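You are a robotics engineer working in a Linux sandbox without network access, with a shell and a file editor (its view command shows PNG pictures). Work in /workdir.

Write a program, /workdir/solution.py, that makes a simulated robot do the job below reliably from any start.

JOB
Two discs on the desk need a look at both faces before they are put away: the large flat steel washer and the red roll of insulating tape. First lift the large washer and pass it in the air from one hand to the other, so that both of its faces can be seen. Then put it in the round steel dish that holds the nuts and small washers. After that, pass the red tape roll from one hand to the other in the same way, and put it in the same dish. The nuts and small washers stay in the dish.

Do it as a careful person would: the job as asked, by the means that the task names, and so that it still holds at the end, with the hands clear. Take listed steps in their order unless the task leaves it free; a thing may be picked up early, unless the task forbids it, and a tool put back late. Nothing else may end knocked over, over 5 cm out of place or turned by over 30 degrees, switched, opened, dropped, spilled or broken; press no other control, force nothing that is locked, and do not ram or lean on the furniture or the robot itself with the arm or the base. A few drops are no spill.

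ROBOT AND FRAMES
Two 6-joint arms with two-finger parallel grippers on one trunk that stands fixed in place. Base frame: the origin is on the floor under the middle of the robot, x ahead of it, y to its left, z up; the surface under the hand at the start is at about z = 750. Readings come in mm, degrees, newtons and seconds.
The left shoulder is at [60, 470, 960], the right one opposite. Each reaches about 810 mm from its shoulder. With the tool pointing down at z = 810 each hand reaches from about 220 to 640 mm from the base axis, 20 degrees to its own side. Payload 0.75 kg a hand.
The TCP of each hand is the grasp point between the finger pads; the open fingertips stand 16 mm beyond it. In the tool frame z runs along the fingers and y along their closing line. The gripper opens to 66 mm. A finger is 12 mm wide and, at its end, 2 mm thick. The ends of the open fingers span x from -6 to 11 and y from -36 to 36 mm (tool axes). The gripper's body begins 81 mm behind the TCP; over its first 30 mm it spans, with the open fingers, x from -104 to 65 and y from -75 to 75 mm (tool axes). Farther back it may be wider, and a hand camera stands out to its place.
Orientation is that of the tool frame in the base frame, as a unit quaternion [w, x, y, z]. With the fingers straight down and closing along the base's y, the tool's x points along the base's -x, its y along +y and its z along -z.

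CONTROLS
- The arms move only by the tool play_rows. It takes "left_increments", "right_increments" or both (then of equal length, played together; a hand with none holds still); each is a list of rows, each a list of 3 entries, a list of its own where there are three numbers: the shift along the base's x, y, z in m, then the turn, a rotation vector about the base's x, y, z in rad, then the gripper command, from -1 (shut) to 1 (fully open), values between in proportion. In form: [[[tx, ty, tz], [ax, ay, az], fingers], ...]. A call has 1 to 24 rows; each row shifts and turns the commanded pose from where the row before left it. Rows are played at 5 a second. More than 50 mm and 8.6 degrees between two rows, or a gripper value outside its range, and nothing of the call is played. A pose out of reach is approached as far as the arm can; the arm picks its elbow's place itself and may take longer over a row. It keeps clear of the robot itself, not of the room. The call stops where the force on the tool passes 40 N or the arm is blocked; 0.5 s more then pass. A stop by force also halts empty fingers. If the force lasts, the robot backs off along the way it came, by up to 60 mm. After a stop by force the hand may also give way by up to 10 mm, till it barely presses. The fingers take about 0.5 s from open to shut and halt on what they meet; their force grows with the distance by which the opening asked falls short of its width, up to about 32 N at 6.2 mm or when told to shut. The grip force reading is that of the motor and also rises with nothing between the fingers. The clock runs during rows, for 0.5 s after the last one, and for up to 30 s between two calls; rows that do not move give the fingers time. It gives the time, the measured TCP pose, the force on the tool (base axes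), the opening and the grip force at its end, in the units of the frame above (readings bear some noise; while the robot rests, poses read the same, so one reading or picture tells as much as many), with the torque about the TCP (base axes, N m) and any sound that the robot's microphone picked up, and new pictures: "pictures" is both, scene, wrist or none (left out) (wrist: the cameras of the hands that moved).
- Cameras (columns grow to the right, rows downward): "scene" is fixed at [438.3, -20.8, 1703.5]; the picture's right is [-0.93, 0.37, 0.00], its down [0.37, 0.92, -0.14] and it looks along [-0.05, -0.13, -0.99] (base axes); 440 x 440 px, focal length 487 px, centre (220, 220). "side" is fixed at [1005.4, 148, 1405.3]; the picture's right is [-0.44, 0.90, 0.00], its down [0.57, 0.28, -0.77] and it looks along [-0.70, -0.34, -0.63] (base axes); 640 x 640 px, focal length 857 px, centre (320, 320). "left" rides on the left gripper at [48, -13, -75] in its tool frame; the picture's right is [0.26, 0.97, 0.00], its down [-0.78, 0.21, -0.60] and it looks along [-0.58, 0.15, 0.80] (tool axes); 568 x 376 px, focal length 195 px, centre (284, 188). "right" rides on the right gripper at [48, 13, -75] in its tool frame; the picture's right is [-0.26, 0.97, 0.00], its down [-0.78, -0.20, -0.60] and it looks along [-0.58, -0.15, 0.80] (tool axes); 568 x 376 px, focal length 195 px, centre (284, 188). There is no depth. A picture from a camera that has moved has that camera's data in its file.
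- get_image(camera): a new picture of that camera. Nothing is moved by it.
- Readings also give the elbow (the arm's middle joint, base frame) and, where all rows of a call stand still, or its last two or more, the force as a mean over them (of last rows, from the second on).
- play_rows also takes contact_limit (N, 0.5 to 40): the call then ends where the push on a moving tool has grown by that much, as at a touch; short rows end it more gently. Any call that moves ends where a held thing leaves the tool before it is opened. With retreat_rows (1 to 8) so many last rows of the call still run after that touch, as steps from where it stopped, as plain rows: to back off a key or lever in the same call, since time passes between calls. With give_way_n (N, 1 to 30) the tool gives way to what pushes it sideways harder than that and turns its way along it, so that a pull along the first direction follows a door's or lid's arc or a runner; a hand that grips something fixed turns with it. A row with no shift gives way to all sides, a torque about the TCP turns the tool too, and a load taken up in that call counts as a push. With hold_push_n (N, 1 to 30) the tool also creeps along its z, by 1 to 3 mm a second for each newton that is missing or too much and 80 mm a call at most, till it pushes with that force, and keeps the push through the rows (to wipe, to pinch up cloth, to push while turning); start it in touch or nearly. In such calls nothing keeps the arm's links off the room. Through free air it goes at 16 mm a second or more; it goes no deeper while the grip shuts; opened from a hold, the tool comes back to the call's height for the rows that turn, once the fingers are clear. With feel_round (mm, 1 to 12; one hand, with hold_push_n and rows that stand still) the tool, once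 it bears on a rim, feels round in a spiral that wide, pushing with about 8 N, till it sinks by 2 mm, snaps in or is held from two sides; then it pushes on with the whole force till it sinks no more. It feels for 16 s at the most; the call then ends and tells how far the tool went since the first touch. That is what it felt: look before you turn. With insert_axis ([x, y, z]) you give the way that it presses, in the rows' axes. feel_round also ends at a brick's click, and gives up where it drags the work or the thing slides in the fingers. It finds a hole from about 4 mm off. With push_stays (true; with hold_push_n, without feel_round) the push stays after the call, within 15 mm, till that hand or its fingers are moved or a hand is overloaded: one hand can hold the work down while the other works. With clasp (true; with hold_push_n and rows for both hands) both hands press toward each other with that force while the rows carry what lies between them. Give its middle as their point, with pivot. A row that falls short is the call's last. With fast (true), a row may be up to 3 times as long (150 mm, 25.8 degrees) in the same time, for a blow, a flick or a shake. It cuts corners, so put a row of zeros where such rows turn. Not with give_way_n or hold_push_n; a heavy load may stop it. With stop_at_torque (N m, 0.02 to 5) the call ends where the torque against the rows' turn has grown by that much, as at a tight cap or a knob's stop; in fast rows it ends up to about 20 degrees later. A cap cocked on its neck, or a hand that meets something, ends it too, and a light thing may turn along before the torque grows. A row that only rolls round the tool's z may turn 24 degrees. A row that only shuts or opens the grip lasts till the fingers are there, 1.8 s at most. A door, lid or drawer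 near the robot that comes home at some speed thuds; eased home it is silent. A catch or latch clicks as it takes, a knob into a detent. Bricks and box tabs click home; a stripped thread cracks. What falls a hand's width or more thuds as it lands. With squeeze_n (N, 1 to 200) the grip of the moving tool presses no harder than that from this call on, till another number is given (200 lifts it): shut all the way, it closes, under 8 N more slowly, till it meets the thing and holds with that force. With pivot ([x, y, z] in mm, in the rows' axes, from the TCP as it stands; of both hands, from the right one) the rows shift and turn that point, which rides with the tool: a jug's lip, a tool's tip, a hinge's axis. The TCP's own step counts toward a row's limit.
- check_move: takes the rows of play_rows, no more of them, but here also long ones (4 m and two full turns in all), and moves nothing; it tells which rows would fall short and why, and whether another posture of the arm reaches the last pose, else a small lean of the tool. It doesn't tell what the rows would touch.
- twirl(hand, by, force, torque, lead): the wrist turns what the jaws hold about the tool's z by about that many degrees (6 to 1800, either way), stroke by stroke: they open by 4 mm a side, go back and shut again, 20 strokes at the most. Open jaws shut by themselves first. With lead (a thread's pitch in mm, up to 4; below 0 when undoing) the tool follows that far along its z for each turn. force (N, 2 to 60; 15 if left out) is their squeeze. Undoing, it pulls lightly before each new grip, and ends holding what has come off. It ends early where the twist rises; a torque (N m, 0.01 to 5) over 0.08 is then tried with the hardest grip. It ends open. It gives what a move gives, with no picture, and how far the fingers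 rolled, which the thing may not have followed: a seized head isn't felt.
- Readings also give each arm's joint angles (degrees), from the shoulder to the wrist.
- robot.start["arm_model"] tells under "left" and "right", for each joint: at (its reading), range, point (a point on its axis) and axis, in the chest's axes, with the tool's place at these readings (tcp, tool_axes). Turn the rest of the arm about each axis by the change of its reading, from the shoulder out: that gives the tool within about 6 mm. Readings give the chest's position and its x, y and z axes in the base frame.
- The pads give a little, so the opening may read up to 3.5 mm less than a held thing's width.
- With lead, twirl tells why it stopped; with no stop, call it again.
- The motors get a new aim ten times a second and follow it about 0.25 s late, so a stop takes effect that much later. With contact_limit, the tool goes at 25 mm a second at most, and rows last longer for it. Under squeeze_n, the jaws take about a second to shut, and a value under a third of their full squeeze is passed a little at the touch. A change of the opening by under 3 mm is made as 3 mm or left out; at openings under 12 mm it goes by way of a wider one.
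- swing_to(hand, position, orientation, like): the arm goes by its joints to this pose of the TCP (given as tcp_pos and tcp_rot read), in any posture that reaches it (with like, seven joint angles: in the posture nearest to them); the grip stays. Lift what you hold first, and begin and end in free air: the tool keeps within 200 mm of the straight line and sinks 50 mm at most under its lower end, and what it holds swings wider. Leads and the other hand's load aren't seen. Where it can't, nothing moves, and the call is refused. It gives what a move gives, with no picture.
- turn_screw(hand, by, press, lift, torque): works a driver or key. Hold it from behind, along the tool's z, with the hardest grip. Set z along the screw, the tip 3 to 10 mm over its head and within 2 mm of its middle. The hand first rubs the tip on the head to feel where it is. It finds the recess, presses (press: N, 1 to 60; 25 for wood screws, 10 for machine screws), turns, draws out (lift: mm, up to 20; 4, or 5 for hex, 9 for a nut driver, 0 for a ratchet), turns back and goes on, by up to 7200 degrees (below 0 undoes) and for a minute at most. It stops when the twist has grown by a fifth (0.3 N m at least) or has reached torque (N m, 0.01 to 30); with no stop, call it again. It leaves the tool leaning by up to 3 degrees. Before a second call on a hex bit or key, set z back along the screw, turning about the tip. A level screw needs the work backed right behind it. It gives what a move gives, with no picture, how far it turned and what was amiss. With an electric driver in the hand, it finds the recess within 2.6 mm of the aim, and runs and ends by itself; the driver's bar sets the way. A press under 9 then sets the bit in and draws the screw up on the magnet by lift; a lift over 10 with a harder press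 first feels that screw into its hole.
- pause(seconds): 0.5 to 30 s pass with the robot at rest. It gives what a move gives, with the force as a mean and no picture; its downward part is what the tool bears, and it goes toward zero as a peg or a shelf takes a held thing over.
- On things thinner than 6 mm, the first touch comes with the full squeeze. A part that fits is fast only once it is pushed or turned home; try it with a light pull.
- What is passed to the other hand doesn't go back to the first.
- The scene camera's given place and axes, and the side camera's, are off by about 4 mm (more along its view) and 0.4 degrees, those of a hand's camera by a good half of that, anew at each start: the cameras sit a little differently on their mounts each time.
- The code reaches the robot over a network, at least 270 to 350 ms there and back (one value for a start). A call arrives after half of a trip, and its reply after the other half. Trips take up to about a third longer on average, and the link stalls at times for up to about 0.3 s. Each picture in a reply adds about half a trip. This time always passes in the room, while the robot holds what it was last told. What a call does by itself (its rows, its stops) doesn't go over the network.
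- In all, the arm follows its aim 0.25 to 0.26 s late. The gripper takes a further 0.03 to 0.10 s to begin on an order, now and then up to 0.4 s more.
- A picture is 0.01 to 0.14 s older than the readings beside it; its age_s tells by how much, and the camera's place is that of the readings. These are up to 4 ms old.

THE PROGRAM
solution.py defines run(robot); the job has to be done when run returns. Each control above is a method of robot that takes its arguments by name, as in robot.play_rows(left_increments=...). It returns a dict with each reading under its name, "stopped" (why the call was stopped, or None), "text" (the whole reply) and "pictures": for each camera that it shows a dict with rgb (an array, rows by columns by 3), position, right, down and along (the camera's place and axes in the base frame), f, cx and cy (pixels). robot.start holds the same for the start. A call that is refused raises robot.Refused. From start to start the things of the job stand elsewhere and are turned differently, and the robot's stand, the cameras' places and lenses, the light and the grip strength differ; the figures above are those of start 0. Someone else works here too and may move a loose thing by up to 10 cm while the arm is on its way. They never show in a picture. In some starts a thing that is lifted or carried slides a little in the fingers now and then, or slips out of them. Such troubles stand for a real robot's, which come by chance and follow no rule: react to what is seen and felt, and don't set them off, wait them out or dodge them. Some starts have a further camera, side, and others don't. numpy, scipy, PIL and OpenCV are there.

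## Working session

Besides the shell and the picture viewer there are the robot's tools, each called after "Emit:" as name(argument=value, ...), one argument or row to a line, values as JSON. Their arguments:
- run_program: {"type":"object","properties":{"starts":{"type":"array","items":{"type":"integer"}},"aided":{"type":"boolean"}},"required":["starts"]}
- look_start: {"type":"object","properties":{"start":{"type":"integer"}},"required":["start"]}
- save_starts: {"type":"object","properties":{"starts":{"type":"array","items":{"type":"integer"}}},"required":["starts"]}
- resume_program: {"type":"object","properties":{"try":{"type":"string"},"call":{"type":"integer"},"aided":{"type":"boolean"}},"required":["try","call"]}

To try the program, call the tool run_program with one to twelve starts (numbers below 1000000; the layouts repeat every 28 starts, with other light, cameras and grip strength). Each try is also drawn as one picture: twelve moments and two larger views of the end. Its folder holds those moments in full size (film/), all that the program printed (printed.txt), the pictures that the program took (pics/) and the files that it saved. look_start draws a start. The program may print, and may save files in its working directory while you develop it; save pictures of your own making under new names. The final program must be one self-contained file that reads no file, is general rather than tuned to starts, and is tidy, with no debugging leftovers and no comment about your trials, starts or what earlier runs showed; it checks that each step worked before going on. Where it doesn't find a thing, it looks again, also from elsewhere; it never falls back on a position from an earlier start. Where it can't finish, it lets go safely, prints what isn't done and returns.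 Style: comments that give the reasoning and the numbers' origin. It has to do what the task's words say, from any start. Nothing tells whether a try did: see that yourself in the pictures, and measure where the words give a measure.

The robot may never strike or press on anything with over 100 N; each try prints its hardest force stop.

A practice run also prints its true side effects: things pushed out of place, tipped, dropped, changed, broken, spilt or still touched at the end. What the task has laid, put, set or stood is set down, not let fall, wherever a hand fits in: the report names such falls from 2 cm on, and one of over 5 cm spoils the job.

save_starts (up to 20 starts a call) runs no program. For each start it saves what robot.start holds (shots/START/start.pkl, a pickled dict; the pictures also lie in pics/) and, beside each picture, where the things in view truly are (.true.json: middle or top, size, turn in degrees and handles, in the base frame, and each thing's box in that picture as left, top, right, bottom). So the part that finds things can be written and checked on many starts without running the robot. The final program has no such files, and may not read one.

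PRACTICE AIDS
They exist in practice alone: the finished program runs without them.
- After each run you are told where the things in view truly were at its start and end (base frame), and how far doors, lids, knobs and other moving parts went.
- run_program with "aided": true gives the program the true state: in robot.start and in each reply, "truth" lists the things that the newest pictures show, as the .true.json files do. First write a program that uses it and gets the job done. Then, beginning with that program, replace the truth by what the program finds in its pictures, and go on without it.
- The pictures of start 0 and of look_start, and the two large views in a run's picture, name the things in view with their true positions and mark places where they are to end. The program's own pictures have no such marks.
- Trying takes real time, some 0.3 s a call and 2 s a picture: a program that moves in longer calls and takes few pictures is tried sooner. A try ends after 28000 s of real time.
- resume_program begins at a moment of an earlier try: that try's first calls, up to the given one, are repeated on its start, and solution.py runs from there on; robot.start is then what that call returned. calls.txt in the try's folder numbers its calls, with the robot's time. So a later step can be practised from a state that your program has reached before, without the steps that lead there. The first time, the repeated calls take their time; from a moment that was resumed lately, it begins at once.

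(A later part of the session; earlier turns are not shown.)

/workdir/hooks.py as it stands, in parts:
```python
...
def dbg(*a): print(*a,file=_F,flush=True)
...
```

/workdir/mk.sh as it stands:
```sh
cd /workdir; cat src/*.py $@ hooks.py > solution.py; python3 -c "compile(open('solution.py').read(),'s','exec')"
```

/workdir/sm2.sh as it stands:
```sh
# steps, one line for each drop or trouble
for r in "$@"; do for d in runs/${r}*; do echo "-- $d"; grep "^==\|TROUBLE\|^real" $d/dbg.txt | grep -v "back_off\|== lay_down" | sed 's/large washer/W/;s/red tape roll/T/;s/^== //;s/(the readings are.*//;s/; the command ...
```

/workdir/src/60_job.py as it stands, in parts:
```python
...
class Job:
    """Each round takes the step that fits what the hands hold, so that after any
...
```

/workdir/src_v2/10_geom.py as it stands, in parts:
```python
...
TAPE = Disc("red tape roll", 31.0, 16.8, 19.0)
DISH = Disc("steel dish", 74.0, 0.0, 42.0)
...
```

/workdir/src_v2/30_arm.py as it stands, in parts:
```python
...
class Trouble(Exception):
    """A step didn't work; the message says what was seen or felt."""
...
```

Emit:
run_program(
  starts=[170,178,161,162,164,167,171,155,175,169],
)

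```text
start 170: the program ran to its end; ended at 248 s after 104 calls; force stops 0; side effects: none; picture: runs/027_start170/film.png
truly, at the start (base frame, mm): large steel washer middle [281.0, 205.0, 752.0], turned -74.0 degrees; steel parts dish middle [520.0, 166.0, 771.0], turned -90.0 degrees; insulating tape middle [295.0, 16.0, 759.0], turned -78.0 degrees; blue press top middle [381.0, -126.0, 850.0], turned to 0.0 degrees (shut 0.0, open 20.0); gel bottle cap middle [381.0, -126.0, 836.0], turned 154.0 degrees; hand gel bottle middle [381.0, -126.0, 794.0], turned 154.0 degrees; washer middle [498.0, 150.0, 765.0], turned -90.0 degrees; nut middle [538.0, 140.0, 768.0], turned -90.0 degrees; washer middle [498.0, 186.0, 765.0], turned -90.0 degrees; rechargeable battery middle [537.0, 429.0, 778.0], turned 95.0 degrees; nut middle [550.0, 166.0, 768.0], turned -50.0 degrees; rechargeable battery middle [537.0, 465.0, 778.0], turned 58.0 degrees; nut middle [540.0, 191.0, 768.0], turned -80.0 degrees; rechargeable battery middle [573.0, 429.0, 778.0], turned -16.0 degrees; rechargeable battery middle [537.0, 501.0, 778.0], turned 21.0 degrees; rechargeable battery middle [573.0, 465.0, 778.0], turned -53.0 degrees
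truly, at the end (base frame, mm): large steel washer middle [513.0, 157.0, 772.0], turned 35.0 degrees; steel parts dish middle [520.0, 166.0, 771.0], turned -90.0 degrees; insulating tape middle [512.0, 157.0, 783.0], turned 113.0 degrees; parts scale tare button middle [344.0, -660.0, 769.0], slid to -0.0 (shut 0.0, open 2.0); parts scale middle [430.0, -605.0, 759.0], turned -90.0 degrees; rechargeable battery middle [537.0, 501.0, 778.0], turned 21.0 degrees; rechargeable battery middle [537.0, 465.0, 778.0], turned 58.0 degrees; rechargeable battery middle [537.0, 429.0, 778.0], turned 95.0 degrees; rechargeable battery middle [573.0, 501.0, 778.0], turned -90.0 degrees; rechargeable battery middle [573.0, 465.0, 778.0], turned -53.0 degrees; battery rack middle [555.0, 465.0, 761.0], turned -90.0 degrees; rechargeable battery middle [573.0, 429.0, 778.0], turned -16.0 degrees; circuit board middle [555.0, 645.0, 757.0], turned -90.0 degrees; test button middle [660.0, 435.0, 786.0], slid to -0.0 (shut 0.0, open 2.0); monitor lead plug middle [652.0, -490.0, 758.0], turned 0.0 degrees; motor test rig middle [504.0, -857.0, 779.0], turned -90.0 degrees
truly, parts that move: blue press top turns from 0 (shut) to 20 (open) degrees: 0 at the start, 0 to 0 on the way, 0 at the end; test button slides from 0 (shut) to 2 (open) mm: -0 at the start, -0 to -0 on the way, -0 at the end; battery charger lid turns from 0 (shut) to 125 (open) degrees: -0 at the start, -0 to -0 on the way, -0 at the end; front thumb screw turns from 0 (shut) to 720 (open) degrees: 0 at the start, 0 to 0 on the way, 0 at the end; back thumb screw turns from 0 (shut) to 720 (open) degrees: 0 at the start, 0 to 0 on the way, 0 at the end; motor test rig lid turns from 0 (shut) to 125 (open) degrees: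 -0 at the start, -0 to -0 on the way, -0 at the end; battery tester lid turns from 0 (shut) to 125 (open) degrees: -0 at the start, -0 to -0 on the way, -0 at the end; parts scale tare button slides from 0 (shut) to 2 (open) mm: -0 at the start, -0 to -0 on the way, -0 at the end
With the large washer: stopped in row 6 (right hand): the held thing left the tool; the commanded pose is now the measured one.
The large washer was passed and lies in the dish.
The red tape roll was passed and lies in the dish.

start 178: the program ran to its end; ended at 188 s after 74 calls; force stops 0; side effects: none; picture: runs/027_start178/film.png
truly, at the start (base frame, mm): large steel washer middle [523.0, 242.0, 752.0], turned 152.0 degrees; steel parts dish middle [597.0, 36.0, 771.0], turned 27.0 degrees; insulating tape middle [442.0, -21.0, 759.0], turned 115.0 degrees; blue press top middle [431.0, -203.0, 850.0], turned to 0.0 degrees (shut 0.0, open 20.0); gel bottle cap middle [431.0, -203.0, 836.0], turned 154.0 degrees; hand gel bottle middle [431.0, -203.0, 794.0], turned 154.0 degrees; washer middle [589.0, 7.0, 765.0], turned 27.0 degrees; nut middle [566.0, 42.0, 768.0], turned 37.0 degrees; rechargeable battery middle [587.0, 379.0, 778.0], turned 95.0 degrees; nut middle [583.0, 63.0, 768.0], turned 67.0 degrees; washer middle [621.0, 24.0, 765.0], turned 27.0 degrees; rechargeable battery middle [587.0, 415.0, 778.0], turned 58.0 degrees; nut middle [612.0, 64.0, 768.0], turned 27.0 degrees; rechargeable battery middle [623.0, 379.0, 778.0], turned -16.0 degrees; rechargeable battery middle [587.0, 451.0, 778.0], turned 21.0 degrees; rechargeable battery middle [623.0, 415.0, 778.0], turned -53.0 degrees
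truly, at the end (base frame, mm): large steel washer middle [573.0, 44.0, 774.0], turned -120.0 degrees; steel parts dish middle [597.0, 36.0, 771.0], turned 27.0 degrees; insulating tape middle [571.0, 49.0, 786.0], turned -52.0 degrees; parts scale tare button middle [394.0, -710.0, 769.0], slid to -0.0 (shut 0.0, open 2.0); parts scale middle [480.0, -655.0, 759.0], turned -90.0 degrees; rechargeable battery middle [587.0, 451.0, 778.0], turned 21.0 degrees; rechargeable battery middle [587.0, 415.0, 778.0], turned 58.0 degrees; blue press top middle [431.0, -203.0, 850.0], turned to 0.0 degrees (shut 0.0, open 20.0); rechargeable battery middle [587.0, 379.0, 778.0], turned 95.0 degrees; rechargeable battery middle [623.0, 451.0, 778.0], turned -90.0 degrees; gel bottle cap middle [431.0, -203.0, 836.0], turned 154.0 degrees; battery rack middle [605.0, 415.0, 761.0], turned -90.0 degrees; rechargeable battery middle [623.0, 415.0, 778.0], turned -53.0 degrees; rechargeable battery middle [623.0, 379.0, 778.0], turned -16.0 degrees; hand gel bottle middle [431.0, -203.0, 794.0], turned 154.0 degrees; motor test rig lid middle [561.0, -850.0, 807.0], turned to -0.0 degrees (shut 0.0, open 125.0)
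truly, parts that move: blue press top turns from 0 (shut) to 20 (open) degrees: 0 at the start, 0 to 0 on the way, 0 at the end; test button slides from 0 (shut) to 2 (open) mm: -0 at the start, -0 to -0 on the way, -0 at the end; motor test rig lid turns from 0 (shut) to 125 (open) degrees: -0 at the start, -0 to -0 on the way, -0 at the end; parts scale tare button slides from 0 (shut) to 2 (open) mm: -0 at the start, -0 to -0 on the way, -0 at the end
The large washer was passed and lies in the dish.
The red tape roll was passed and lies in the dish.

start 161: the program ran to its end; ended at 162 s after 62 calls; force stops 0; side effects: none; picture: runs/027_start161/film.png
truly, at the start (base frame, mm): large steel washer middle [430.0, 10.0, 752.0], turned -5.0 degrees; steel parts dish middle [635.0, -55.0, 771.0], turned 170.0 degrees; insulating tape middle [407.0, -98.0, 759.0], turned -25.0 degrees; blue press top middle [481.0, -268.0, 850.0], turned to 0.0 degrees (shut 0.0, open 20.0); gel bottle cap middle [481.0, -268.0, 836.0], turned 154.0 degrees; hand gel bottle middle [481.0, -268.0, 794.0], turned 154.0 degrees; nut middle [606.0, -68.0, 768.0], turned 171.0 degrees; nut middle [630.0, -85.0, 768.0], turned -150.0 degrees; washer middle [623.0, -31.0, 765.0], turned 171.0 degrees; nut middle [656.0, -79.0, 768.0], turned -180.0 degrees; washer middle [658.0, -37.0, 765.0], turned 171.0 degrees; rechargeable battery middle [637.0, 329.0, 778.0], turned 95.0 degrees; rechargeable battery middle [637.0, 365.0, 778.0], turned 58.0 degrees
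truly, at the end (base frame, mm): large steel washer middle [607.0, -61.0, 771.0], turned -54.0 degrees; steel parts dish middle [635.0, -55.0, 771.0], turned 170.0 degrees; insulating tape middle [604.0, -63.0, 782.0], turned -15.0 degrees; blue press top middle [481.0, -268.0, 850.0], turned to 0.0 degrees (shut 0.0, open 20.0); parts scale tare button middle [444.0, -760.0, 769.0], slid to -0.0 (shut 0.0, open 2.0); gel bottle cap middle [481.0, -268.0, 836.0], turned 154.0 degrees; parts scale middle [530.0, -705.0, 759.0], turned -90.0 degrees; hand gel bottle middle [481.0, -268.0, 794.0], turned 154.0 degrees; rechargeable battery middle [637.0, 401.0, 778.0], turned 21.0 degrees; rechargeable battery middle [637.0, 365.0, 778.0], turned 58.0 degrees
truly, parts that move: blue press top turns from 0 (shut) to 20 (open) degrees: 0 at the start, 0 to 0 on the way, 0 at the end; parts scale tare button slides from 0 (shut) to 2 (open) mm: -0 at the start, -0 to -0 on the way, -0 at the end
The large washer was passed and lies in the dish.
The red tape roll was passed and lies in the dish.

start 162: the program ran to its end; ended at 209 s after 84 calls; force stops 0; side effects: none; picture: runs/027_start162/film.png
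truly, at the start (base frame, mm): large steel washer middle [409.0, 200.0, 752.0], turned 129.0 degrees; steel parts dish middle [620.0, 90.0, 771.0], turned -90.0 degrees; insulating tape middle [431.0, -117.0, 759.0], turned 88.0 degrees; blue press top middle [481.0, -203.0, 850.0], turned to 0.0 degrees (shut 0.0, open 20.0); gel bottle cap middle [481.0, -203.0, 836.0], turned 154.0 degrees; hand gel bottle middle [481.0, -203.0, 794.0], turned 154.0 degrees; washer middle [598.0, 74.0, 765.0], turned -90.0 degrees
truly, at the end (base frame, mm): large steel washer middle [596.0, 95.0, 769.0], turned -83.0 degrees; steel parts dish middle [620.0, 90.0, 771.0], turned -90.0 degrees; insulating tape middle [600.0, 94.0, 780.0], turned -89.0 degrees; parts scale tare button middle [444.0, -710.0, 769.0], slid to -0.0 (shut 0.0, open 2.0); parts scale middle [530.0, -655.0, 759.0], turned -90.0 degrees; rechargeable battery middle [637.0, 451.0, 778.0], turned 21.0 degrees; blue press top middle [481.0, -203.0, 850.0], turned to 0.0 degrees (shut 0.0, open 20.0); rechargeable battery middle [637.0, 415.0, 778.0], turned 58.0 degrees; gel bottle cap middle [481.0, -203.0, 836.0], turned 154.0 degrees; rechargeable battery middle [637.0, 379.0, 778.0], turned 95.0 degrees; rechargeable battery middle [673.0, 451.0, 778.0], turned -90.0 degrees; battery rack middle [655.0, 415.0, 761.0], turned -90.0 degrees; hand gel bottle middle [481.0, -203.0, 794.0], turned 154.0 degrees; rechargeable battery middle [673.0, 415.0, 778.0], turned -53.0 degrees
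truly, parts that move: blue press top turns from 0 (shut) to 20 (open) degrees: 0 at the start, 0 to 0 on the way, 0 at the end; parts scale tare button slides from 0 (shut) to 2 (open) mm: -0 at the start, -0 to -0 on the way, -0 at the end
The large washer was passed and lies in the dish.
The red tape roll was passed and lies in the dish.

start 164: the program ran to its end; ended at 294 s after 120 calls; force stops 0; side effects: none; picture: runs/027_start164/film.png
truly, at the start (base frame, mm): large steel washer middle [380.0, 312.0, 752.0], turned 145.0 degrees; steel parts dish middle [570.0, 108.0, 771.0], turned -90.0 degrees; insulating tape middle [334.0, 47.0, 759.0], turned 176.0 degrees; blue press top middle [431.0, -184.0, 850.0], turned to 0.0 degrees (shut 0.0, open 20.0); gel bottle cap middle [431.0, -184.0, 836.0], turned 154.0 degrees; hand gel bottle middle [431.0, -184.0, 794.0], turned 154.0 degrees; washer middle [548.0, 92.0, 765.0], turned -90.0 degrees; washer middle [548.0, 128.0, 765.0], turned -90.0 degrees; nut middle [588.0, 82.0, 768.0], turned -90.0 degrees; nut middle [600.0, 108.0, 768.0], turned -50.0 degrees; nut middle [590.0, 133.0, 768.0], turned -80.0 degrees; rechargeable battery middle [587.0, 365.0, 778.0], turned 58.0 degrees; rechargeable battery middle [587.0, 401.0, 778.0], turned 21.0 degrees; rechargeable battery middle [587.0, 329.0, 778.0], turned 95.0 degrees; rechargeable battery middle [623.0, 365.0, 778.0], turned -53.0 degrees; rechargeable battery middle [623.0, 401.0, 778.0], turned -90.0 degrees
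truly, at the end (base frame, mm): large steel washer middle [550.0, 107.0, 769.0], turned 169.0 degrees; steel parts dish middle [570.0, 108.0, 771.0], turned -90.0 degrees; insulating tape middle [549.0, 110.0, 780.0], turned -100.0 degrees; parts scale tare button middle [394.0, -760.0, 769.0], slid to -0.0 (shut 0.0, open 2.0); parts scale middle [480.0, -705.0, 759.0], turned -90.0 degrees; rechargeable battery middle [587.0, 401.0, 778.0], turned 21.0 degrees; rechargeable battery middle [587.0, 365.0, 778.0], turned 58.0 degrees; blue press top middle [431.0, -184.0, 850.0], turned to 0.0 degrees (shut 0.0, open 20.0); gel bottle cap middle [431.0, -184.0, 836.0], turned 154.0 degrees; rechargeable battery middle [623.0, 401.0, 778.0], turned -90.0 degrees; rechargeable battery middle [587.0, 329.0, 778.0], turned 95.0 degrees; battery rack middle [605.0, 365.0, 761.0], turned -90.0 degrees; rechargeable battery middle [623.0, 365.0, 778.0], turned -53.0 degrees; hand gel bottle middle [431.0, -184.0, 794.0], turned 154.0 degrees; rechargeable battery middle [623.0, 329.0, 778.0], turned -16.0 degrees
truly, parts that move: blue press top turns from 0 (shut) to 20 (open) degrees: 0 at the start, 0 to 0 on the way, 0 at the end; parts scale tare button slides from 0 (shut) to 2 (open) mm: -0 at the start, -0 to -0 on the way, -0 at the end; test button slides from 0 (shut) to 2 (open) mm: -0 at the start, -0 to -0 on the way, -0 at the end; battery tester lid turns from 0 (shut) to 125 (open) degrees: -0 at the start, -0 to -0 on the way, -0 at the end
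With the large washer: stopped in row 1 (right hand): the held thing left the tool; the commanded pose is now the measured one.
With the large washer: stopped in row 4 (right hand): the held thing left the tool; the commanded pose is now the measured one.
The large washer was passed and lies in the dish.
The red tape roll was passed and lies in the dish.

start 167: the program ran to its end; ended at 181 s after 74 calls; force stops 0; side effects: none; picture: runs/027_start167/film.png
truly, at the start (base frame, mm): large steel washer middle [359.0, 193.0, 752.0], turned -59.0 degrees; steel parts dish middle [565.0, 70.0, 771.0], turned 6.0 degrees; insulating tape middle [379.0, -74.0, 759.0], turned -55.0 degrees; blue press top middle [380.0, -293.0, 850.0], turned to 0.0 degrees (shut 0.0, open 20.0); gel bottle cap middle [380.0, -293.0, 836.0], turned 154.0 degrees; hand gel bottle middle [380.0, -293.0, 794.0], turned 154.0 degrees; washer middle [547.0, 46.0, 765.0], turned 6.0 degrees; nut middle [538.0, 87.0, 768.0], turned 16.0 degrees; nut middle [562.0, 100.0, 768.0], turned 46.0 degrees; rechargeable battery middle [587.0, 379.0, 778.0], turned 95.0 degrees; washer middle [583.0, 50.0, 765.0], turned 6.0 degrees; rechargeable battery middle [587.0, 415.0, 778.0], turned 58.0 degrees; nut middle [589.0, 90.0, 768.0], turned 6.0 degrees; rechargeable battery middle [623.0, 379.0, 778.0], turned -16.0 degrees
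truly, at the end (base frame, mm): large steel washer middle [545.0, 71.0, 773.0], turned 128.0 degrees; steel parts dish middle [565.0, 70.0, 771.0], turned 6.0 degrees; insulating tape middle [542.0, 77.0, 785.0], turned 69.0 degrees; blue press top middle [380.0, -293.0, 850.0], turned to 0.0 degrees (shut 0.0, open 20.0); parts scale tare button middle [394.0, -710.0, 769.0], slid to -0.0 (shut 0.0, open 2.0); gel bottle cap middle [380.0, -293.0, 836.0], turned 154.0 degrees; parts scale middle [480.0, -655.0, 759.0], turned -90.0 degrees; hand gel bottle middle [380.0, -293.0, 794.0], turned 154.0 degrees; rechargeable battery middle [587.0, 451.0, 778.0], turned 21.0 degrees; rechargeable battery middle [587.0, 415.0, 778.0], turned 58.0 degrees; rechargeable battery middle [587.0, 379.0, 778.0], turned 95.0 degrees; battery rack middle [605.0, 415.0, 761.0], turned -90.0 degrees; rechargeable battery middle [623.0, 415.0, 778.0], turned -53.0 degrees; rechargeable battery middle [623.0, 379.0, 778.0], turned -16.0 degrees
truly, parts that move: blue press top turns from 0 (shut) to 20 (open) degrees: 0 at the start, 0 to 0 on the way, 0 at the end; parts scale tare button slides from 0 (shut) to 2 (open) mm: -0 at the start, -0 to -0 on the way, -0 at the end; motor test rig lid turns from 0 (shut) to 125 (open) degrees: -0 at the start, -0 to -0 on the way, -0 at the end; test button slides from 0 (shut) to 2 (open) mm: -0 at the start, -0 to -0 on the way, -0 at the end
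The large washer was passed and lies in the dish.
The red tape roll was passed and lies in the dish.

start 171: the program ran to its end; ended at 183 s after 71 calls; force stops 0; side effects: none; picture: runs/027_start171/film.png
truly, at the start (base frame, mm): large steel washer middle [342.0, 10.0, 752.0], turned -118.0 degrees; steel parts dish middle [574.0, -69.0, 771.0], turned -104.0 degrees; insulating tape middle [392.0, -185.0, 759.0], turned -77.0 degrees; blue press top middle [369.0, -293.0, 850.0], turned to 0.0 degrees (shut 0.0, open 20.0); gel bottle cap middle [369.0, -293.0, 836.0], turned 154.0 degrees; hand gel bottle middle [369.0, -293.0, 794.0], turned 154.0 degrees; washer middle [557.0, -45.0, 765.0], turned -104.0 degrees; washer middle [549.0, -79.0, 765.0], turned -104.0 degrees; nut middle [599.0, -50.0, 768.0], turned -94.0 degrees; nut middle [585.0, -99.0, 768.0], turned -104.0 degrees; nut middle [603.0, -76.0, 768.0], turned -64.0 degrees; rechargeable battery middle [587.0, 379.0, 778.0], turned 95.0 degrees; rechargeable battery middle [623.0, 379.0, 778.0], turned -16.0 degrees; rechargeable battery middle [587.0, 415.0, 778.0], turned 58.0 degrees
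truly, at the end (base frame, mm): large steel washer middle [553.0, -73.0, 769.0], turned 94.0 degrees; steel parts dish middle [574.0, -69.0, 771.0], turned -104.0 degrees; insulating tape middle [548.0, -74.0, 780.0], turned 13.0 degrees; blue press top middle [369.0, -293.0, 850.0], turned to 0.0 degrees (shut 0.0, open 20.0); gel bottle cap middle [369.0, -293.0, 836.0], turned 154.0 degrees; parts scale tare button middle [394.0, -710.0, 769.0], slid to -0.0 (shut 0.0, open 2.0); parts scale middle [480.0, -655.0, 759.0], turned -90.0 degrees; hand gel bottle middle [369.0, -293.0, 794.0], turned 154.0 degrees; rechargeable battery middle [587.0, 415.0, 778.0], turned 58.0 degrees; rechargeable battery middle [587.0, 379.0, 778.0], turned 95.0 degrees; battery rack middle [605.0, 415.0, 761.0], turned -90.0 degrees; rechargeable battery middle [623.0, 379.0, 778.0], turned -16.0 degrees
truly, parts that move: blue press top turns from 0 (shut) to 20 (open) degrees: 0 at the start, 0 to 0 on the way, 0 at the end; parts scale tare button slides from 0 (shut) to 2 (open) mm: -0 at the start, -0 to -0 on the way, -0 at the end; motor test rig lid turns from 0 (shut) to 125 (open) degrees: -0 at the start, -0 to -0 on the way, -0 at the end
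The large washer was passed and lies in the dish.
The red tape roll was passed and lies in the dish.

start 155: the program ran to its end; ended at 182 s after 73 calls; force stops 0; side effects: none; picture: runs/027_start155/film.png
truly, at the start (base frame, mm): large steel washer middle [402.0, -12.0, 752.0], turned -99.0 degrees; steel parts dish middle [570.0, -156.0, 771.0], turned -90.0 degrees; insulating tape middle [353.0, -325.0, 759.0], turned -60.0 degrees; blue press top middle [431.0, -449.0, 850.0], turned to 0.0 degrees (shut 0.0, open 20.0); gel bottle cap middle [431.0, -449.0, 836.0], turned 154.0 degrees; hand gel bottle middle [431.0, -449.0, 794.0], turned 154.0 degrees; washer middle [548.0, -172.0, 765.0], turned -90.0 degrees; nut middle [588.0, -182.0, 768.0], turned -90.0 degrees; washer middle [548.0, -136.0, 765.0], turned -90.0 degrees; nut middle [600.0, -156.0, 768.0], turned -50.0 degrees; nut middle [590.0, -131.0, 768.0], turned -80.0 degrees; video adapter middle [702.0, -535.0, 759.0], turned 0.0 degrees
truly, at the end (base frame, mm): large steel washer middle [556.0, -151.0, 771.0], turned 35.0 degrees; steel parts dish middle [570.0, -156.0, 771.0], turned -90.0 degrees; insulating tape middle [556.0, -153.0, 783.0], turned 7.0 degrees; blue press top middle [431.0, -449.0, 850.0], turned to 0.0 degrees (shut 0.0, open 20.0); gel bottle cap middle [431.0, -449.0, 836.0], turned 154.0 degrees; hand gel bottle middle [431.0, -449.0, 794.0], turned 154.0 degrees; parts scale tare button middle [394.0, -760.0, 769.0], slid to -0.0 (shut 0.0, open 2.0); parts scale middle [480.0, -705.0, 759.0], turned -90.0 degrees
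truly, parts that move: blue press top turns from 0 (shut) to 20 (open) degrees: 0 at the start, 0 to 0 on the way, 0 at the end; parts scale tare button slides from 0 (shut) to 2 (open) mm: -0 at the start, -0 to -0 on the way, -0 at the end; battery tester lid turns from 0 (shut) to 125 (open) degrees: -0 at the start, -0 to -0 on the way, -0 at the end
The large washer was passed and lies in the dish.
The red tape roll was passed and lies in the dish.

start 175: the program ran to its end; ended at 189 s after 74 calls; force stops 0; side effects: none; picture: runs/027_start175/film.png
truly, at the start (base frame, mm): large steel washer middle [422.0, 310.0, 752.0], turned -91.0 degrees; steel parts dish middle [554.0, 108.0, 771.0], turned -179.0 degrees; insulating tape middle [387.0, 75.0, 759.0], turned 165.0 degrees; blue press top middle [381.0, -161.0, 850.0], turned to 0.0 degrees (shut 0.0, open 20.0); gel bottle cap middle [381.0, -161.0, 836.0], turned 154.0 degrees; hand gel bottle middle [381.0, -161.0, 794.0], turned 154.0 degrees; nut middle [528.0, 89.0, 768.0], turned -179.0 degrees; nut middle [555.0, 78.0, 768.0], turned -139.0 degrees; washer middle [537.0, 129.0, 765.0], turned -179.0 degrees; nut middle [579.0, 88.0, 768.0], turned -169.0 degrees; washer middle [573.0, 130.0, 765.0], turned -179.0 degrees; rechargeable battery middle [537.0, 429.0, 778.0], turned 95.0 degrees; rechargeable battery middle [537.0, 465.0, 778.0], turned 58.0 degrees; rechargeable battery middle [537.0, 501.0, 778.0], turned 21.0 degrees; rechargeable battery middle [573.0, 429.0, 778.0], turned -16.0 degrees; rechargeable battery middle [573.0, 465.0, 778.0], turned -53.0 degrees
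truly, at the end (base frame, mm): large steel washer middle [537.0, 104.0, 773.0], turned 147.0 degrees; steel parts dish middle [554.0, 108.0, 771.0], turned -179.0 degrees; insulating tape middle [536.0, 107.0, 784.0], turned -133.0 degrees; parts scale tare button middle [344.0, -660.0, 769.0], slid to -0.0 (shut 0.0, open 2.0); parts scale middle [430.0, -605.0, 759.0], turned -90.0 degrees; rechargeable battery middle [537.0, 465.0, 778.0], turned 58.0 degrees; rechargeable battery middle [537.0, 429.0, 778.0], turned 95.0 degrees; battery rack middle [555.0, 465.0, 761.0], turned -90.0 degrees; rechargeable battery middle [573.0, 429.0, 778.0], turned -16.0 degrees; blue press top middle [381.0, -161.0, 850.0], turned to 0.0 degrees (shut 0.0, open 20.0); monitor lead plug middle [652.0, -491.0, 758.0], turned 0.0 degrees; motor test rig middle [504.0, -857.0, 779.0], turned -90.0 degrees; gel bottle cap middle [381.0, -161.0, 836.0], turned 154.0 degrees; video adapter middle [652.0, -436.0, 759.0], turned 0.0 degrees
truly, parts that move: blue press top turns from 0 (shut) to 20 (open) degrees: 0 at the start, 0 to 0 on the way, 0 at the end; test button slides from 0 (shut) to 2 (open) mm: -0 at the start, -0 to -0 on the way, -0 at the end; battery charger lid turns from 0 (shut) to 125 (open) degrees: -0 at the start, -0 to -0 on the way, -0 at the end; battery tester lid turns from 0 (shut) to 125 (open) degrees: -0 at the start, -0 to -0 on the way, -0 at the end; motor test rig lid turns from 0 (shut) to 125 (open) degrees: -0 at the start, -0 to -0 on the way, -0 at the end; parts scale tare button slides from 0 (shut) to 2 (open) mm: -0 at the start, -0 to -0 on the way, -0 at the end
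The large washer was passed and lies in the dish.
The red tape roll was passed and lies in the dish.

start 169: the program ran to its end; ended at 155 s after 60 calls; force stops 0; side effects: none; picture: runs/027_start169/film.png
truly, at the start (base frame, mm): large steel washer middle [314.0, 50.0, 752.0], turned -90.0 degrees; steel parts dish middle [454.0, -50.0, 771.0], turned -90.0 degrees; insulating tape middle [378.0, -255.0, 759.0], turned -115.0 degrees; blue press top middle [315.0, -343.0, 850.0], turned to 0.0 degrees (shut 0.0, open 20.0); gel bottle cap middle [315.0, -343.0, 836.0], turned 154.0 degrees; hand gel bottle middle [315.0, -343.0, 794.0], turned 154.0 degrees; washer middle [432.0, -30.0, 765.0], turned -90.0 degrees; washer middle [432.0, -66.0, 765.0], turned -90.0 degrees; nut middle [474.0, -25.0, 768.0], turned -80.0 degrees; nut middle [484.0, -50.0, 768.0], turned -50.0 degrees; nut middle [472.0, -76.0, 768.0], turned -90.0 degrees; video adapter middle [702.0, -536.0, 759.0], turned 0.0 degrees; parts scale middle [480.0, -705.0, 759.0], turned -90.0 degrees; monitor lead plug middle [702.0, -591.0, 758.0], turned 0.0 degrees
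truly, at the end (base frame, mm): large steel washer middle [442.0, -44.0, 771.0], turned 79.0 degrees; steel parts dish middle [454.0, -50.0, 771.0], turned -90.0 degrees; insulating tape middle [432.0, -39.0, 782.0], turned 40.0 degrees; blue press top middle [315.0, -343.0, 850.0], turned to 0.0 degrees (shut 0.0, open 20.0); gel bottle cap middle [315.0, -343.0, 836.0], turned 154.0 degrees; hand gel bottle middle [315.0, -343.0, 794.0], turned 154.0 degrees; parts scale tare button middle [394.0, -760.0, 769.0], slid to -0.0 (shut 0.0, open 2.0); parts scale middle [480.0, -705.0, 759.0], turned -90.0 degrees; rechargeable battery middle [587.0, 401.0, 778.0], turned 21.0 degrees; rechargeable battery middle [587.0, 365.0, 778.0], turned 58.0 degrees; rechargeable battery middle [623.0, 401.0, 778.0], turned -90.0 degrees; rechargeable battery middle [587.0, 329.0, 778.0], turned 95.0 degrees; battery rack middle [605.0, 365.0, 761.0], turned -90.0 degrees; rechargeable battery middle [623.0, 365.0, 778.0], turned -53.0 degrees; rechargeable battery middle [623.0, 329.0, 778.0], turned -16.0 degrees
truly, parts that move: blue press top turns from 0 (shut) to 20 (open) degrees: 0 at the start, 0 to 0 on the way, 0 at the end; parts scale tare button slides from 0 (shut) to 2 (open) mm: -0 at the start, -0 to -0 on the way, -0 at the end; battery tester lid turns from 0 (shut) to 125 (open) degrees: -0 at the start, -0 to -0 on the way, -0 at the end
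The large washer was passed and lies in the dish.
The red tape roll was passed and lies in the dish.
```

```bash
cd /workdir && for s in 170 164; do echo "-- $s"; grep -B7 TROUBLE runs/027_start$s/dbg.txt | grep -v "^    at" | sed 's/  */ /g;s/; the comm.*//' | cut -c1-150; done; cat > audit.py <<'E'
import glob,re,sys,numpy as np
N=lambda s:np.array([float(x) for x in re.findall(r'-?\d+\.?\d*',s)])
D=[];big=[];Fm=[];sh=[];none=[];wid=[];tl=[]
for r in sys.argv[1:]:
  for f in sorted(glob.glob(f'runs/{r}*/dbg.txt')):
    L=open(f).read().split('\n');step='';n=f[5:17]
    for i,l in enumerate(L):
        if l.startswith('== '): step=l.split()[1]
        m=re.match(r'\s+(mo|tr) (\w) t(\d+) \[(.*?)\] err \[(.*?)\] \[(.*?)\] F \[(.*?)\] w (\S+) q \[(.*?)\] tilt (\d+)',l)
        if m:
            p,e,F=N(m[4]),N(m[5]),N(m[7]);cut='TROUBLE' in L[i+1]
            if p[2]<860 and np.linalg.norm(e[:2])>9 and not cut: big.append((n,step,m[3],int(p[2]),e.round().astype(int).tolist()))
            Fm.append((round(np.linalg.norm(F)),n,step))
            if p[2]<860: tl.append((int(m[10]),n,step))
        if l.startswith('  loc'):
            if l.endswith('None'): none.append((n,step,l.split()[1],l.split()[2]+l.split()[3]))
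            elif 'dish' in l: D.append(int(l.split()[-1]))
            else: sh.append((float(l.split()[-2]),n,step,l.split()[1]))
print('dish counts',sorted(D)[:12],len(D));print('big',big);print('F',sorted(Fm)[::-1][:6]);print('tilt',sorted(tl)[::-1][:5]);print('share',sorted(sh)[:5]);print('none',none)
E
python3 audit.py 027
```

```text
-- 170
 fingers r 0 -> 18.6 gf 32.8 moved [-0.2 1. 0. ] F [0.1, 1.7, 7.9]
 mo r t87 [ 408.6 -320.7 796.9] err [-1.8 -3. -2.4] [-0.6 0.4 -0.2] F [ -2 -1 -10] w 18.4 q [ 22 22 115 2 42 2] tilt 2
 mo r t88 [ 406.8 -323.7 911. ] err [0.4 0.3 0.7] [-0. 0.1 0. ] F [ 2 -1 -10] w 18.4 q [ 22 9 108 1 62 2] tilt 1
 loc 15 washer guess [ 5. -25.8 12.5] [-0.8 0.6] fit [ 2.6 -24. 13.1] [-1.7 0.3] 0.96 76
== pass_on large washer t88
 tr r t91 [452.2 14.1 983.5] err [ 19.5 -154.9 -39.5] [-14.7 -5.2 6. ] F [4 2 2] w 0.0 q [35 27 75 12 66 24] tilt 16
!! TROUBLE stopped in row 6 (right hand): the held thing left the tool
-- 164
 fingers r 0 -> 18.9 gf 24.0 moved [-3. 1.5 -0.1] F [-10.4, -14.6, 12.2]
 mo r t85 [402.7 -0.5 794.8] err [ -0.3 -0.6 -14.3] [-0.9 0.5 0.1] F [ -2 -2 -10] w 18.7 q [ 54 57 52 -1 68 -42] tilt 4
 mo r t87 [402.4 -1.1 911. ] err [-4.3 -6.8 1.2] [0. 0. 0.] F [ -1 -1 -10] w 18.7 q [ 54 47 45 -1 84 -42] tilt 4
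 loc 18 washer guess [ 2.9 -25.5 13.5] [-3.8 -0.1] fit [ 3.2 -24.3 15.3] [-4.4 -1.5] 0.9 74
== pass_on large washer t87
 tr r t88 [482.1 14. 985.2] err [-83.9 -21.5 -66.2] [-25.5 -25.4 93. ] F [3 3 3] w 0.0 q [ 54 46 45 -1 84 -41] tilt 5
!! TROUBLE stopped in row 1 (right hand): the held thing left the tool
--
 mo r t118 [446.4 -54.6 765.4] err [-0.5 0.2 -0. ] [-0.2 -0. 0.1] F [-16 -17 5] w 35.0 q [49 58 53 -4 69 50] tilt 4
 press r 6.0 moved [ 0.8 1. -0.3] F [-13.2, -14.1, 11.7]
 loc 24 washer guess [ 4.1 -25.6 12.7] [-0.1 -0. ] fit [ 3.2 -26.9 13.7] [0.2 0.3] 0.88 91
 fingers r 0 -> 18.5 gf 24.1 moved [ 0.9 1.6 -0.1] F [-15.6, -14.9, 7.5]
 mo r t124 [447.6 -51.8 795. ] err [ -1.9 -3.5 -12.4] [-1.1 0.9 -0.2] F [ 2 3 -9] w 18.5 q [48 56 52 -4 72 50] tilt 4
 mo r t126 [445.7 -55.3 911. ] err [ -5.6 -5.1 -37.9] [ 0.2 -0. -0.1] F [10 10 4] w 0.0 q [48 48 50 -4 82 49] tilt 4
!! TROUBLE stopped in row 4 (right hand): the held thing left the tool
dish counts [58, 59, 61, 61, 63, 63, 65, 65, 67, 69, 69, 70] 40
big [('027_start162', 'fetch', '52', 767, [8, 6, 0]), ('027_start178', 'fetch', '20', 766, [9, 4, 0])]
F [(34, '027_start175', 'fetch'), (33, '027_start155', 'fetch'), (32, '027_start167', 'stow'), (32, '027_start167', 'fetch'), (31, '027_start167', 'fetch'), (31, '027_start167', 'fetch')]
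tilt [(37, '027_start161', 'stow'), (37, '027_start161', 'stow'), (37, '027_start161', 'stow'), (36, '027_start161', 'stow'), (36, '027_start161', 'stow')]
share [(0.66, '027_start161', 'stow', '14'), (0.74, '027_start162', 'pass_on', '20'), (0.74, '027_start162', 'pass_on', '21'), (0.74, '027_start164', 'pass_on', '36'), (0.74, '027_start178', 'stow', '22')]
none []
```

```bash
cd /workdir && bash sm2.sh 027_start170; grep -B16 -A8 "set_aside" runs/027_start170/dbg.txt | grep -v "^    at" | sed 's/  */ /g' | cut -c1-150; python3 - <<'E'
import glob,re,numpy as np
N=lambda s:np.array([float(x) for x in re.findall(r'-?\d+\.?\d*',s)])
rows=[]
for f in sorted(glob.glob('runs/02[03567]*/dbg.txt')+glob.glob('runs/01[6789]*/dbg.txt')):
    L=open(f).read().split('\n')
    for i,l in enumerate(L):
        if (l.startswith('== pass_on large') or l.startswith('== set_aside large')) and L[i-1].startswith('  loc') and 'None' not in L[i-1]:
            a=N(L[i-1].split('fit')[1]);c=a[:3];n=np.radians(a[3:5]);n=np.array([*n,-np.sqrt(1-n@n)])
            b=(c-[3.5,0,16])@n/-n[2]+5.1*abs(n[0]/n[2])
            j=i+1
            while not L[j].startswith('== '): j+=1
            slip=any('left the tool' in x or 'no longer' in x for x in L[i:j])
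            rows.append((round(b,1),int(abs(a[3])),'S' if slip else 'A' if 'aside' in l else ''))
rows.sort();print(' '.join('%.1f/%d%s'%r for r in rows))
E
```

```text
-- runs/027_start170
fetch W t0;fetch W t28;set_aside W t53;fetch W t68;pass_on W t88
 !! stopped in row 6 (right hand): the held thing left the tool;fetch W t98;fallen 16 [440 -214 754] -> [435 -209 754] [0 -1] tilt 2 1 0s;pass_on W t126;stow W t153;indish True;fetch T t174;pass_on T t195;stow T t223;indish True;real 320;
 loc 6 washer guess [ 17.7 -18.3 147.9] [-15.6 -0.8] fit [ 20.8 -15.5 147.6] [-14.2 -2.3] 1.0 144
 mo r t42 [323.4 75.9 808.6] err [-3.1 -3.3 -1.4] [ 0.1 0.3 -0.3] F [1 3 4] w 35.0 q [66 50 60 -4 55 21] tilt 15
 loc 7 washer guess [ -1.5 -24.7 55.7] [-13.7 0.3] fit [ -5.8 -27.3 55. ] [-14.6 0.2] 0.92 108
 mo r t44 [332.8 82. 782.2] err [ 0.5 -0. -0. ] [ 0.2 -0.2 0.3] F [-10 -19 4] w 35.0 q [65 56 55 -4 53 20] tilt 16
 loc 8 washer guess [ 4. -24.1 26.9] [-15.1 0. ] fit [ 3.3 -23.8 25.9] [-14.9 -0.5] 0.81 92
 mo r t45 [335.4 85.1 769.9] err [-0.1 0.4 2.5] [ 0.1 0. -0. ] F [-10 -22 6] w 35.0 q [65 58 53 -4 53 20] tilt 16
 press r 6.0 moved [ 1.4 3.4 -0.2] F [-11.7, -22.6, 9.2]
 loc 9 washer guess [ 7.8 -26.2 14.1] [-15.3 0.2] fit [ 7. -25.6 13.2] [-16.9 -0.9] 0.83 89
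 fingers r 0 -> 17.7 gf 33.0 moved [2.2 1.4 1. ] F [-10.0, -21.3, 8.3]
 mo r t51 [338.9 90.3 803.2] err [ -1.6 -5.1 -16.3] [-1.4 0.8 -0.3] F [ 3 9 -9] w 17.5 q [64 57 52 -4 56 20] tilt 15
 mo r t53 [337.3 85.2 911. ] err [-3.2 -8.7 1.2] [-0.1 0.2 0. ] F [ 1 1 -10] w 17.5 q [64 47 46 -3 72 19] tilt 15
 loc 10 washer guess [ 9.7 -25. 13.4] [-16.5 -0.2] fit [ 6.5 -24.4 16.5] [-23.1 -1.2] 0.93 84
== set_aside large washer t53
== lay_down
 tr r t56 [ 407.6 -326.7 911. ] err [-3.5 0.8 14.5] [ 0.5 -0.9 0.5] F [13 5 -2] w 17.5 q [ 25 -5 126 -6 34 10] tilt 25
 mo r t59 [ 407.6 -326.7 796.2] err [-2.9 0.6 -0.9] [0.1 0.1 0.1] F [-1 2 3] w 17.5 q [ 24 15 133 -23 9 27] tilt 24
 press r 3.0 moved [ 1.7 -1.1 -17.1] F [-7.7, -2.6, 7.5]
 fingers r 35.0 -> 35.3 gf 0.1 moved [1.8 0.2 0.9] F [-3.7, -1.6, 4.6]
 mo r t67 [ 401.4 -328.8 813.4] err [4.2 3.3 3.7] [ 0.6 -0.7 -0. ] F [ 9 6 -8] w 35.3 q [ 25 11 133 -16 13 21] tilt 24
 mo r t68 [ 405.6 -325.5 911. ] err [2.6 0.9 0.2] [ 0. 0. -0.1] F [ 0 0 -10] w 35.3 q [ 24 -2 126 -7 32 11] tilt 24
== fetch large washer t68
1.0/23A 1.8/4S 1.9/21 2.4/0 2.4/2 2.5/19 2.9/1 2.9/1 3.0/0 3.0/0 3.0/0 3.0/1S 3.0/2 3.1/0 3.1/0 3.1/0 3.1/0 3.1/1 3.1/2 3.1/2 3.2/0 3.2/0 3.2/0 3.2/1 3.3/1 3.4/0 3.4/0 3.4/0 3.4/9 3.5/0 3.5/0 3.5/0 3.5/0S 3.5/2S 3.6/0 3.6/0 3.6/1 3.6/4 3.6/10 3.7/0 3.7/0 3.7/0 3.7/0S 3.7/1 3.7/1 3.7/4 3.8/0 3.8/0 3.8/1 3.8/1 3.8/5S 3.9/0 3.9/0 3.9/0 3.9/10 4.0/0 4.0/0 4.0/0S 4.0/2S 4.0/11 4.1/0 4.1/0A 4.1/0S 4.1/7 4.2/0 4.2/7 4.2/14 4.3/9 4.4/8S 4.8/0 4.8/19 6.7/2A 9.4/16A 9.9/18 10.7/31 12.4/35A
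```

```bash
cd /workdir && cat > inj.py <<'E'


# ---- practice only: a wrong belief about the dish; a pass that never works
_st=Job.stow
def _stow(s,disc):
    if not hasattr(s,'hit'): s.hit=set();s.rng=np.random.default_rng(int(s.rig.robot.start['pictures']['scene']['rgb'].sum()))
    if disc not in s.hit:
        s.hit.add(disc);a=s.rng.uniform(0,6.28);off=s.rng.uniform(30,100)*np.array([np.cos(a),np.sin(a),0])
        s.places[DISH]=s.places[DISH]+off;dbg('== DROP belief',off)
    return _st(s,disc)
Job.stow=_stow
_tk=take
def take(taker,giver,disc,grip,lean):
    if disc is TAPE and not taker.rig.robot.start['pictures'].get('side') and GIVEUP: raise Trouble('never works')
    return _tk(taker,giver,disc,grip,lean)
GIVEUP=True
E
bash mk.sh inj.py
```

```text
(no output)
```

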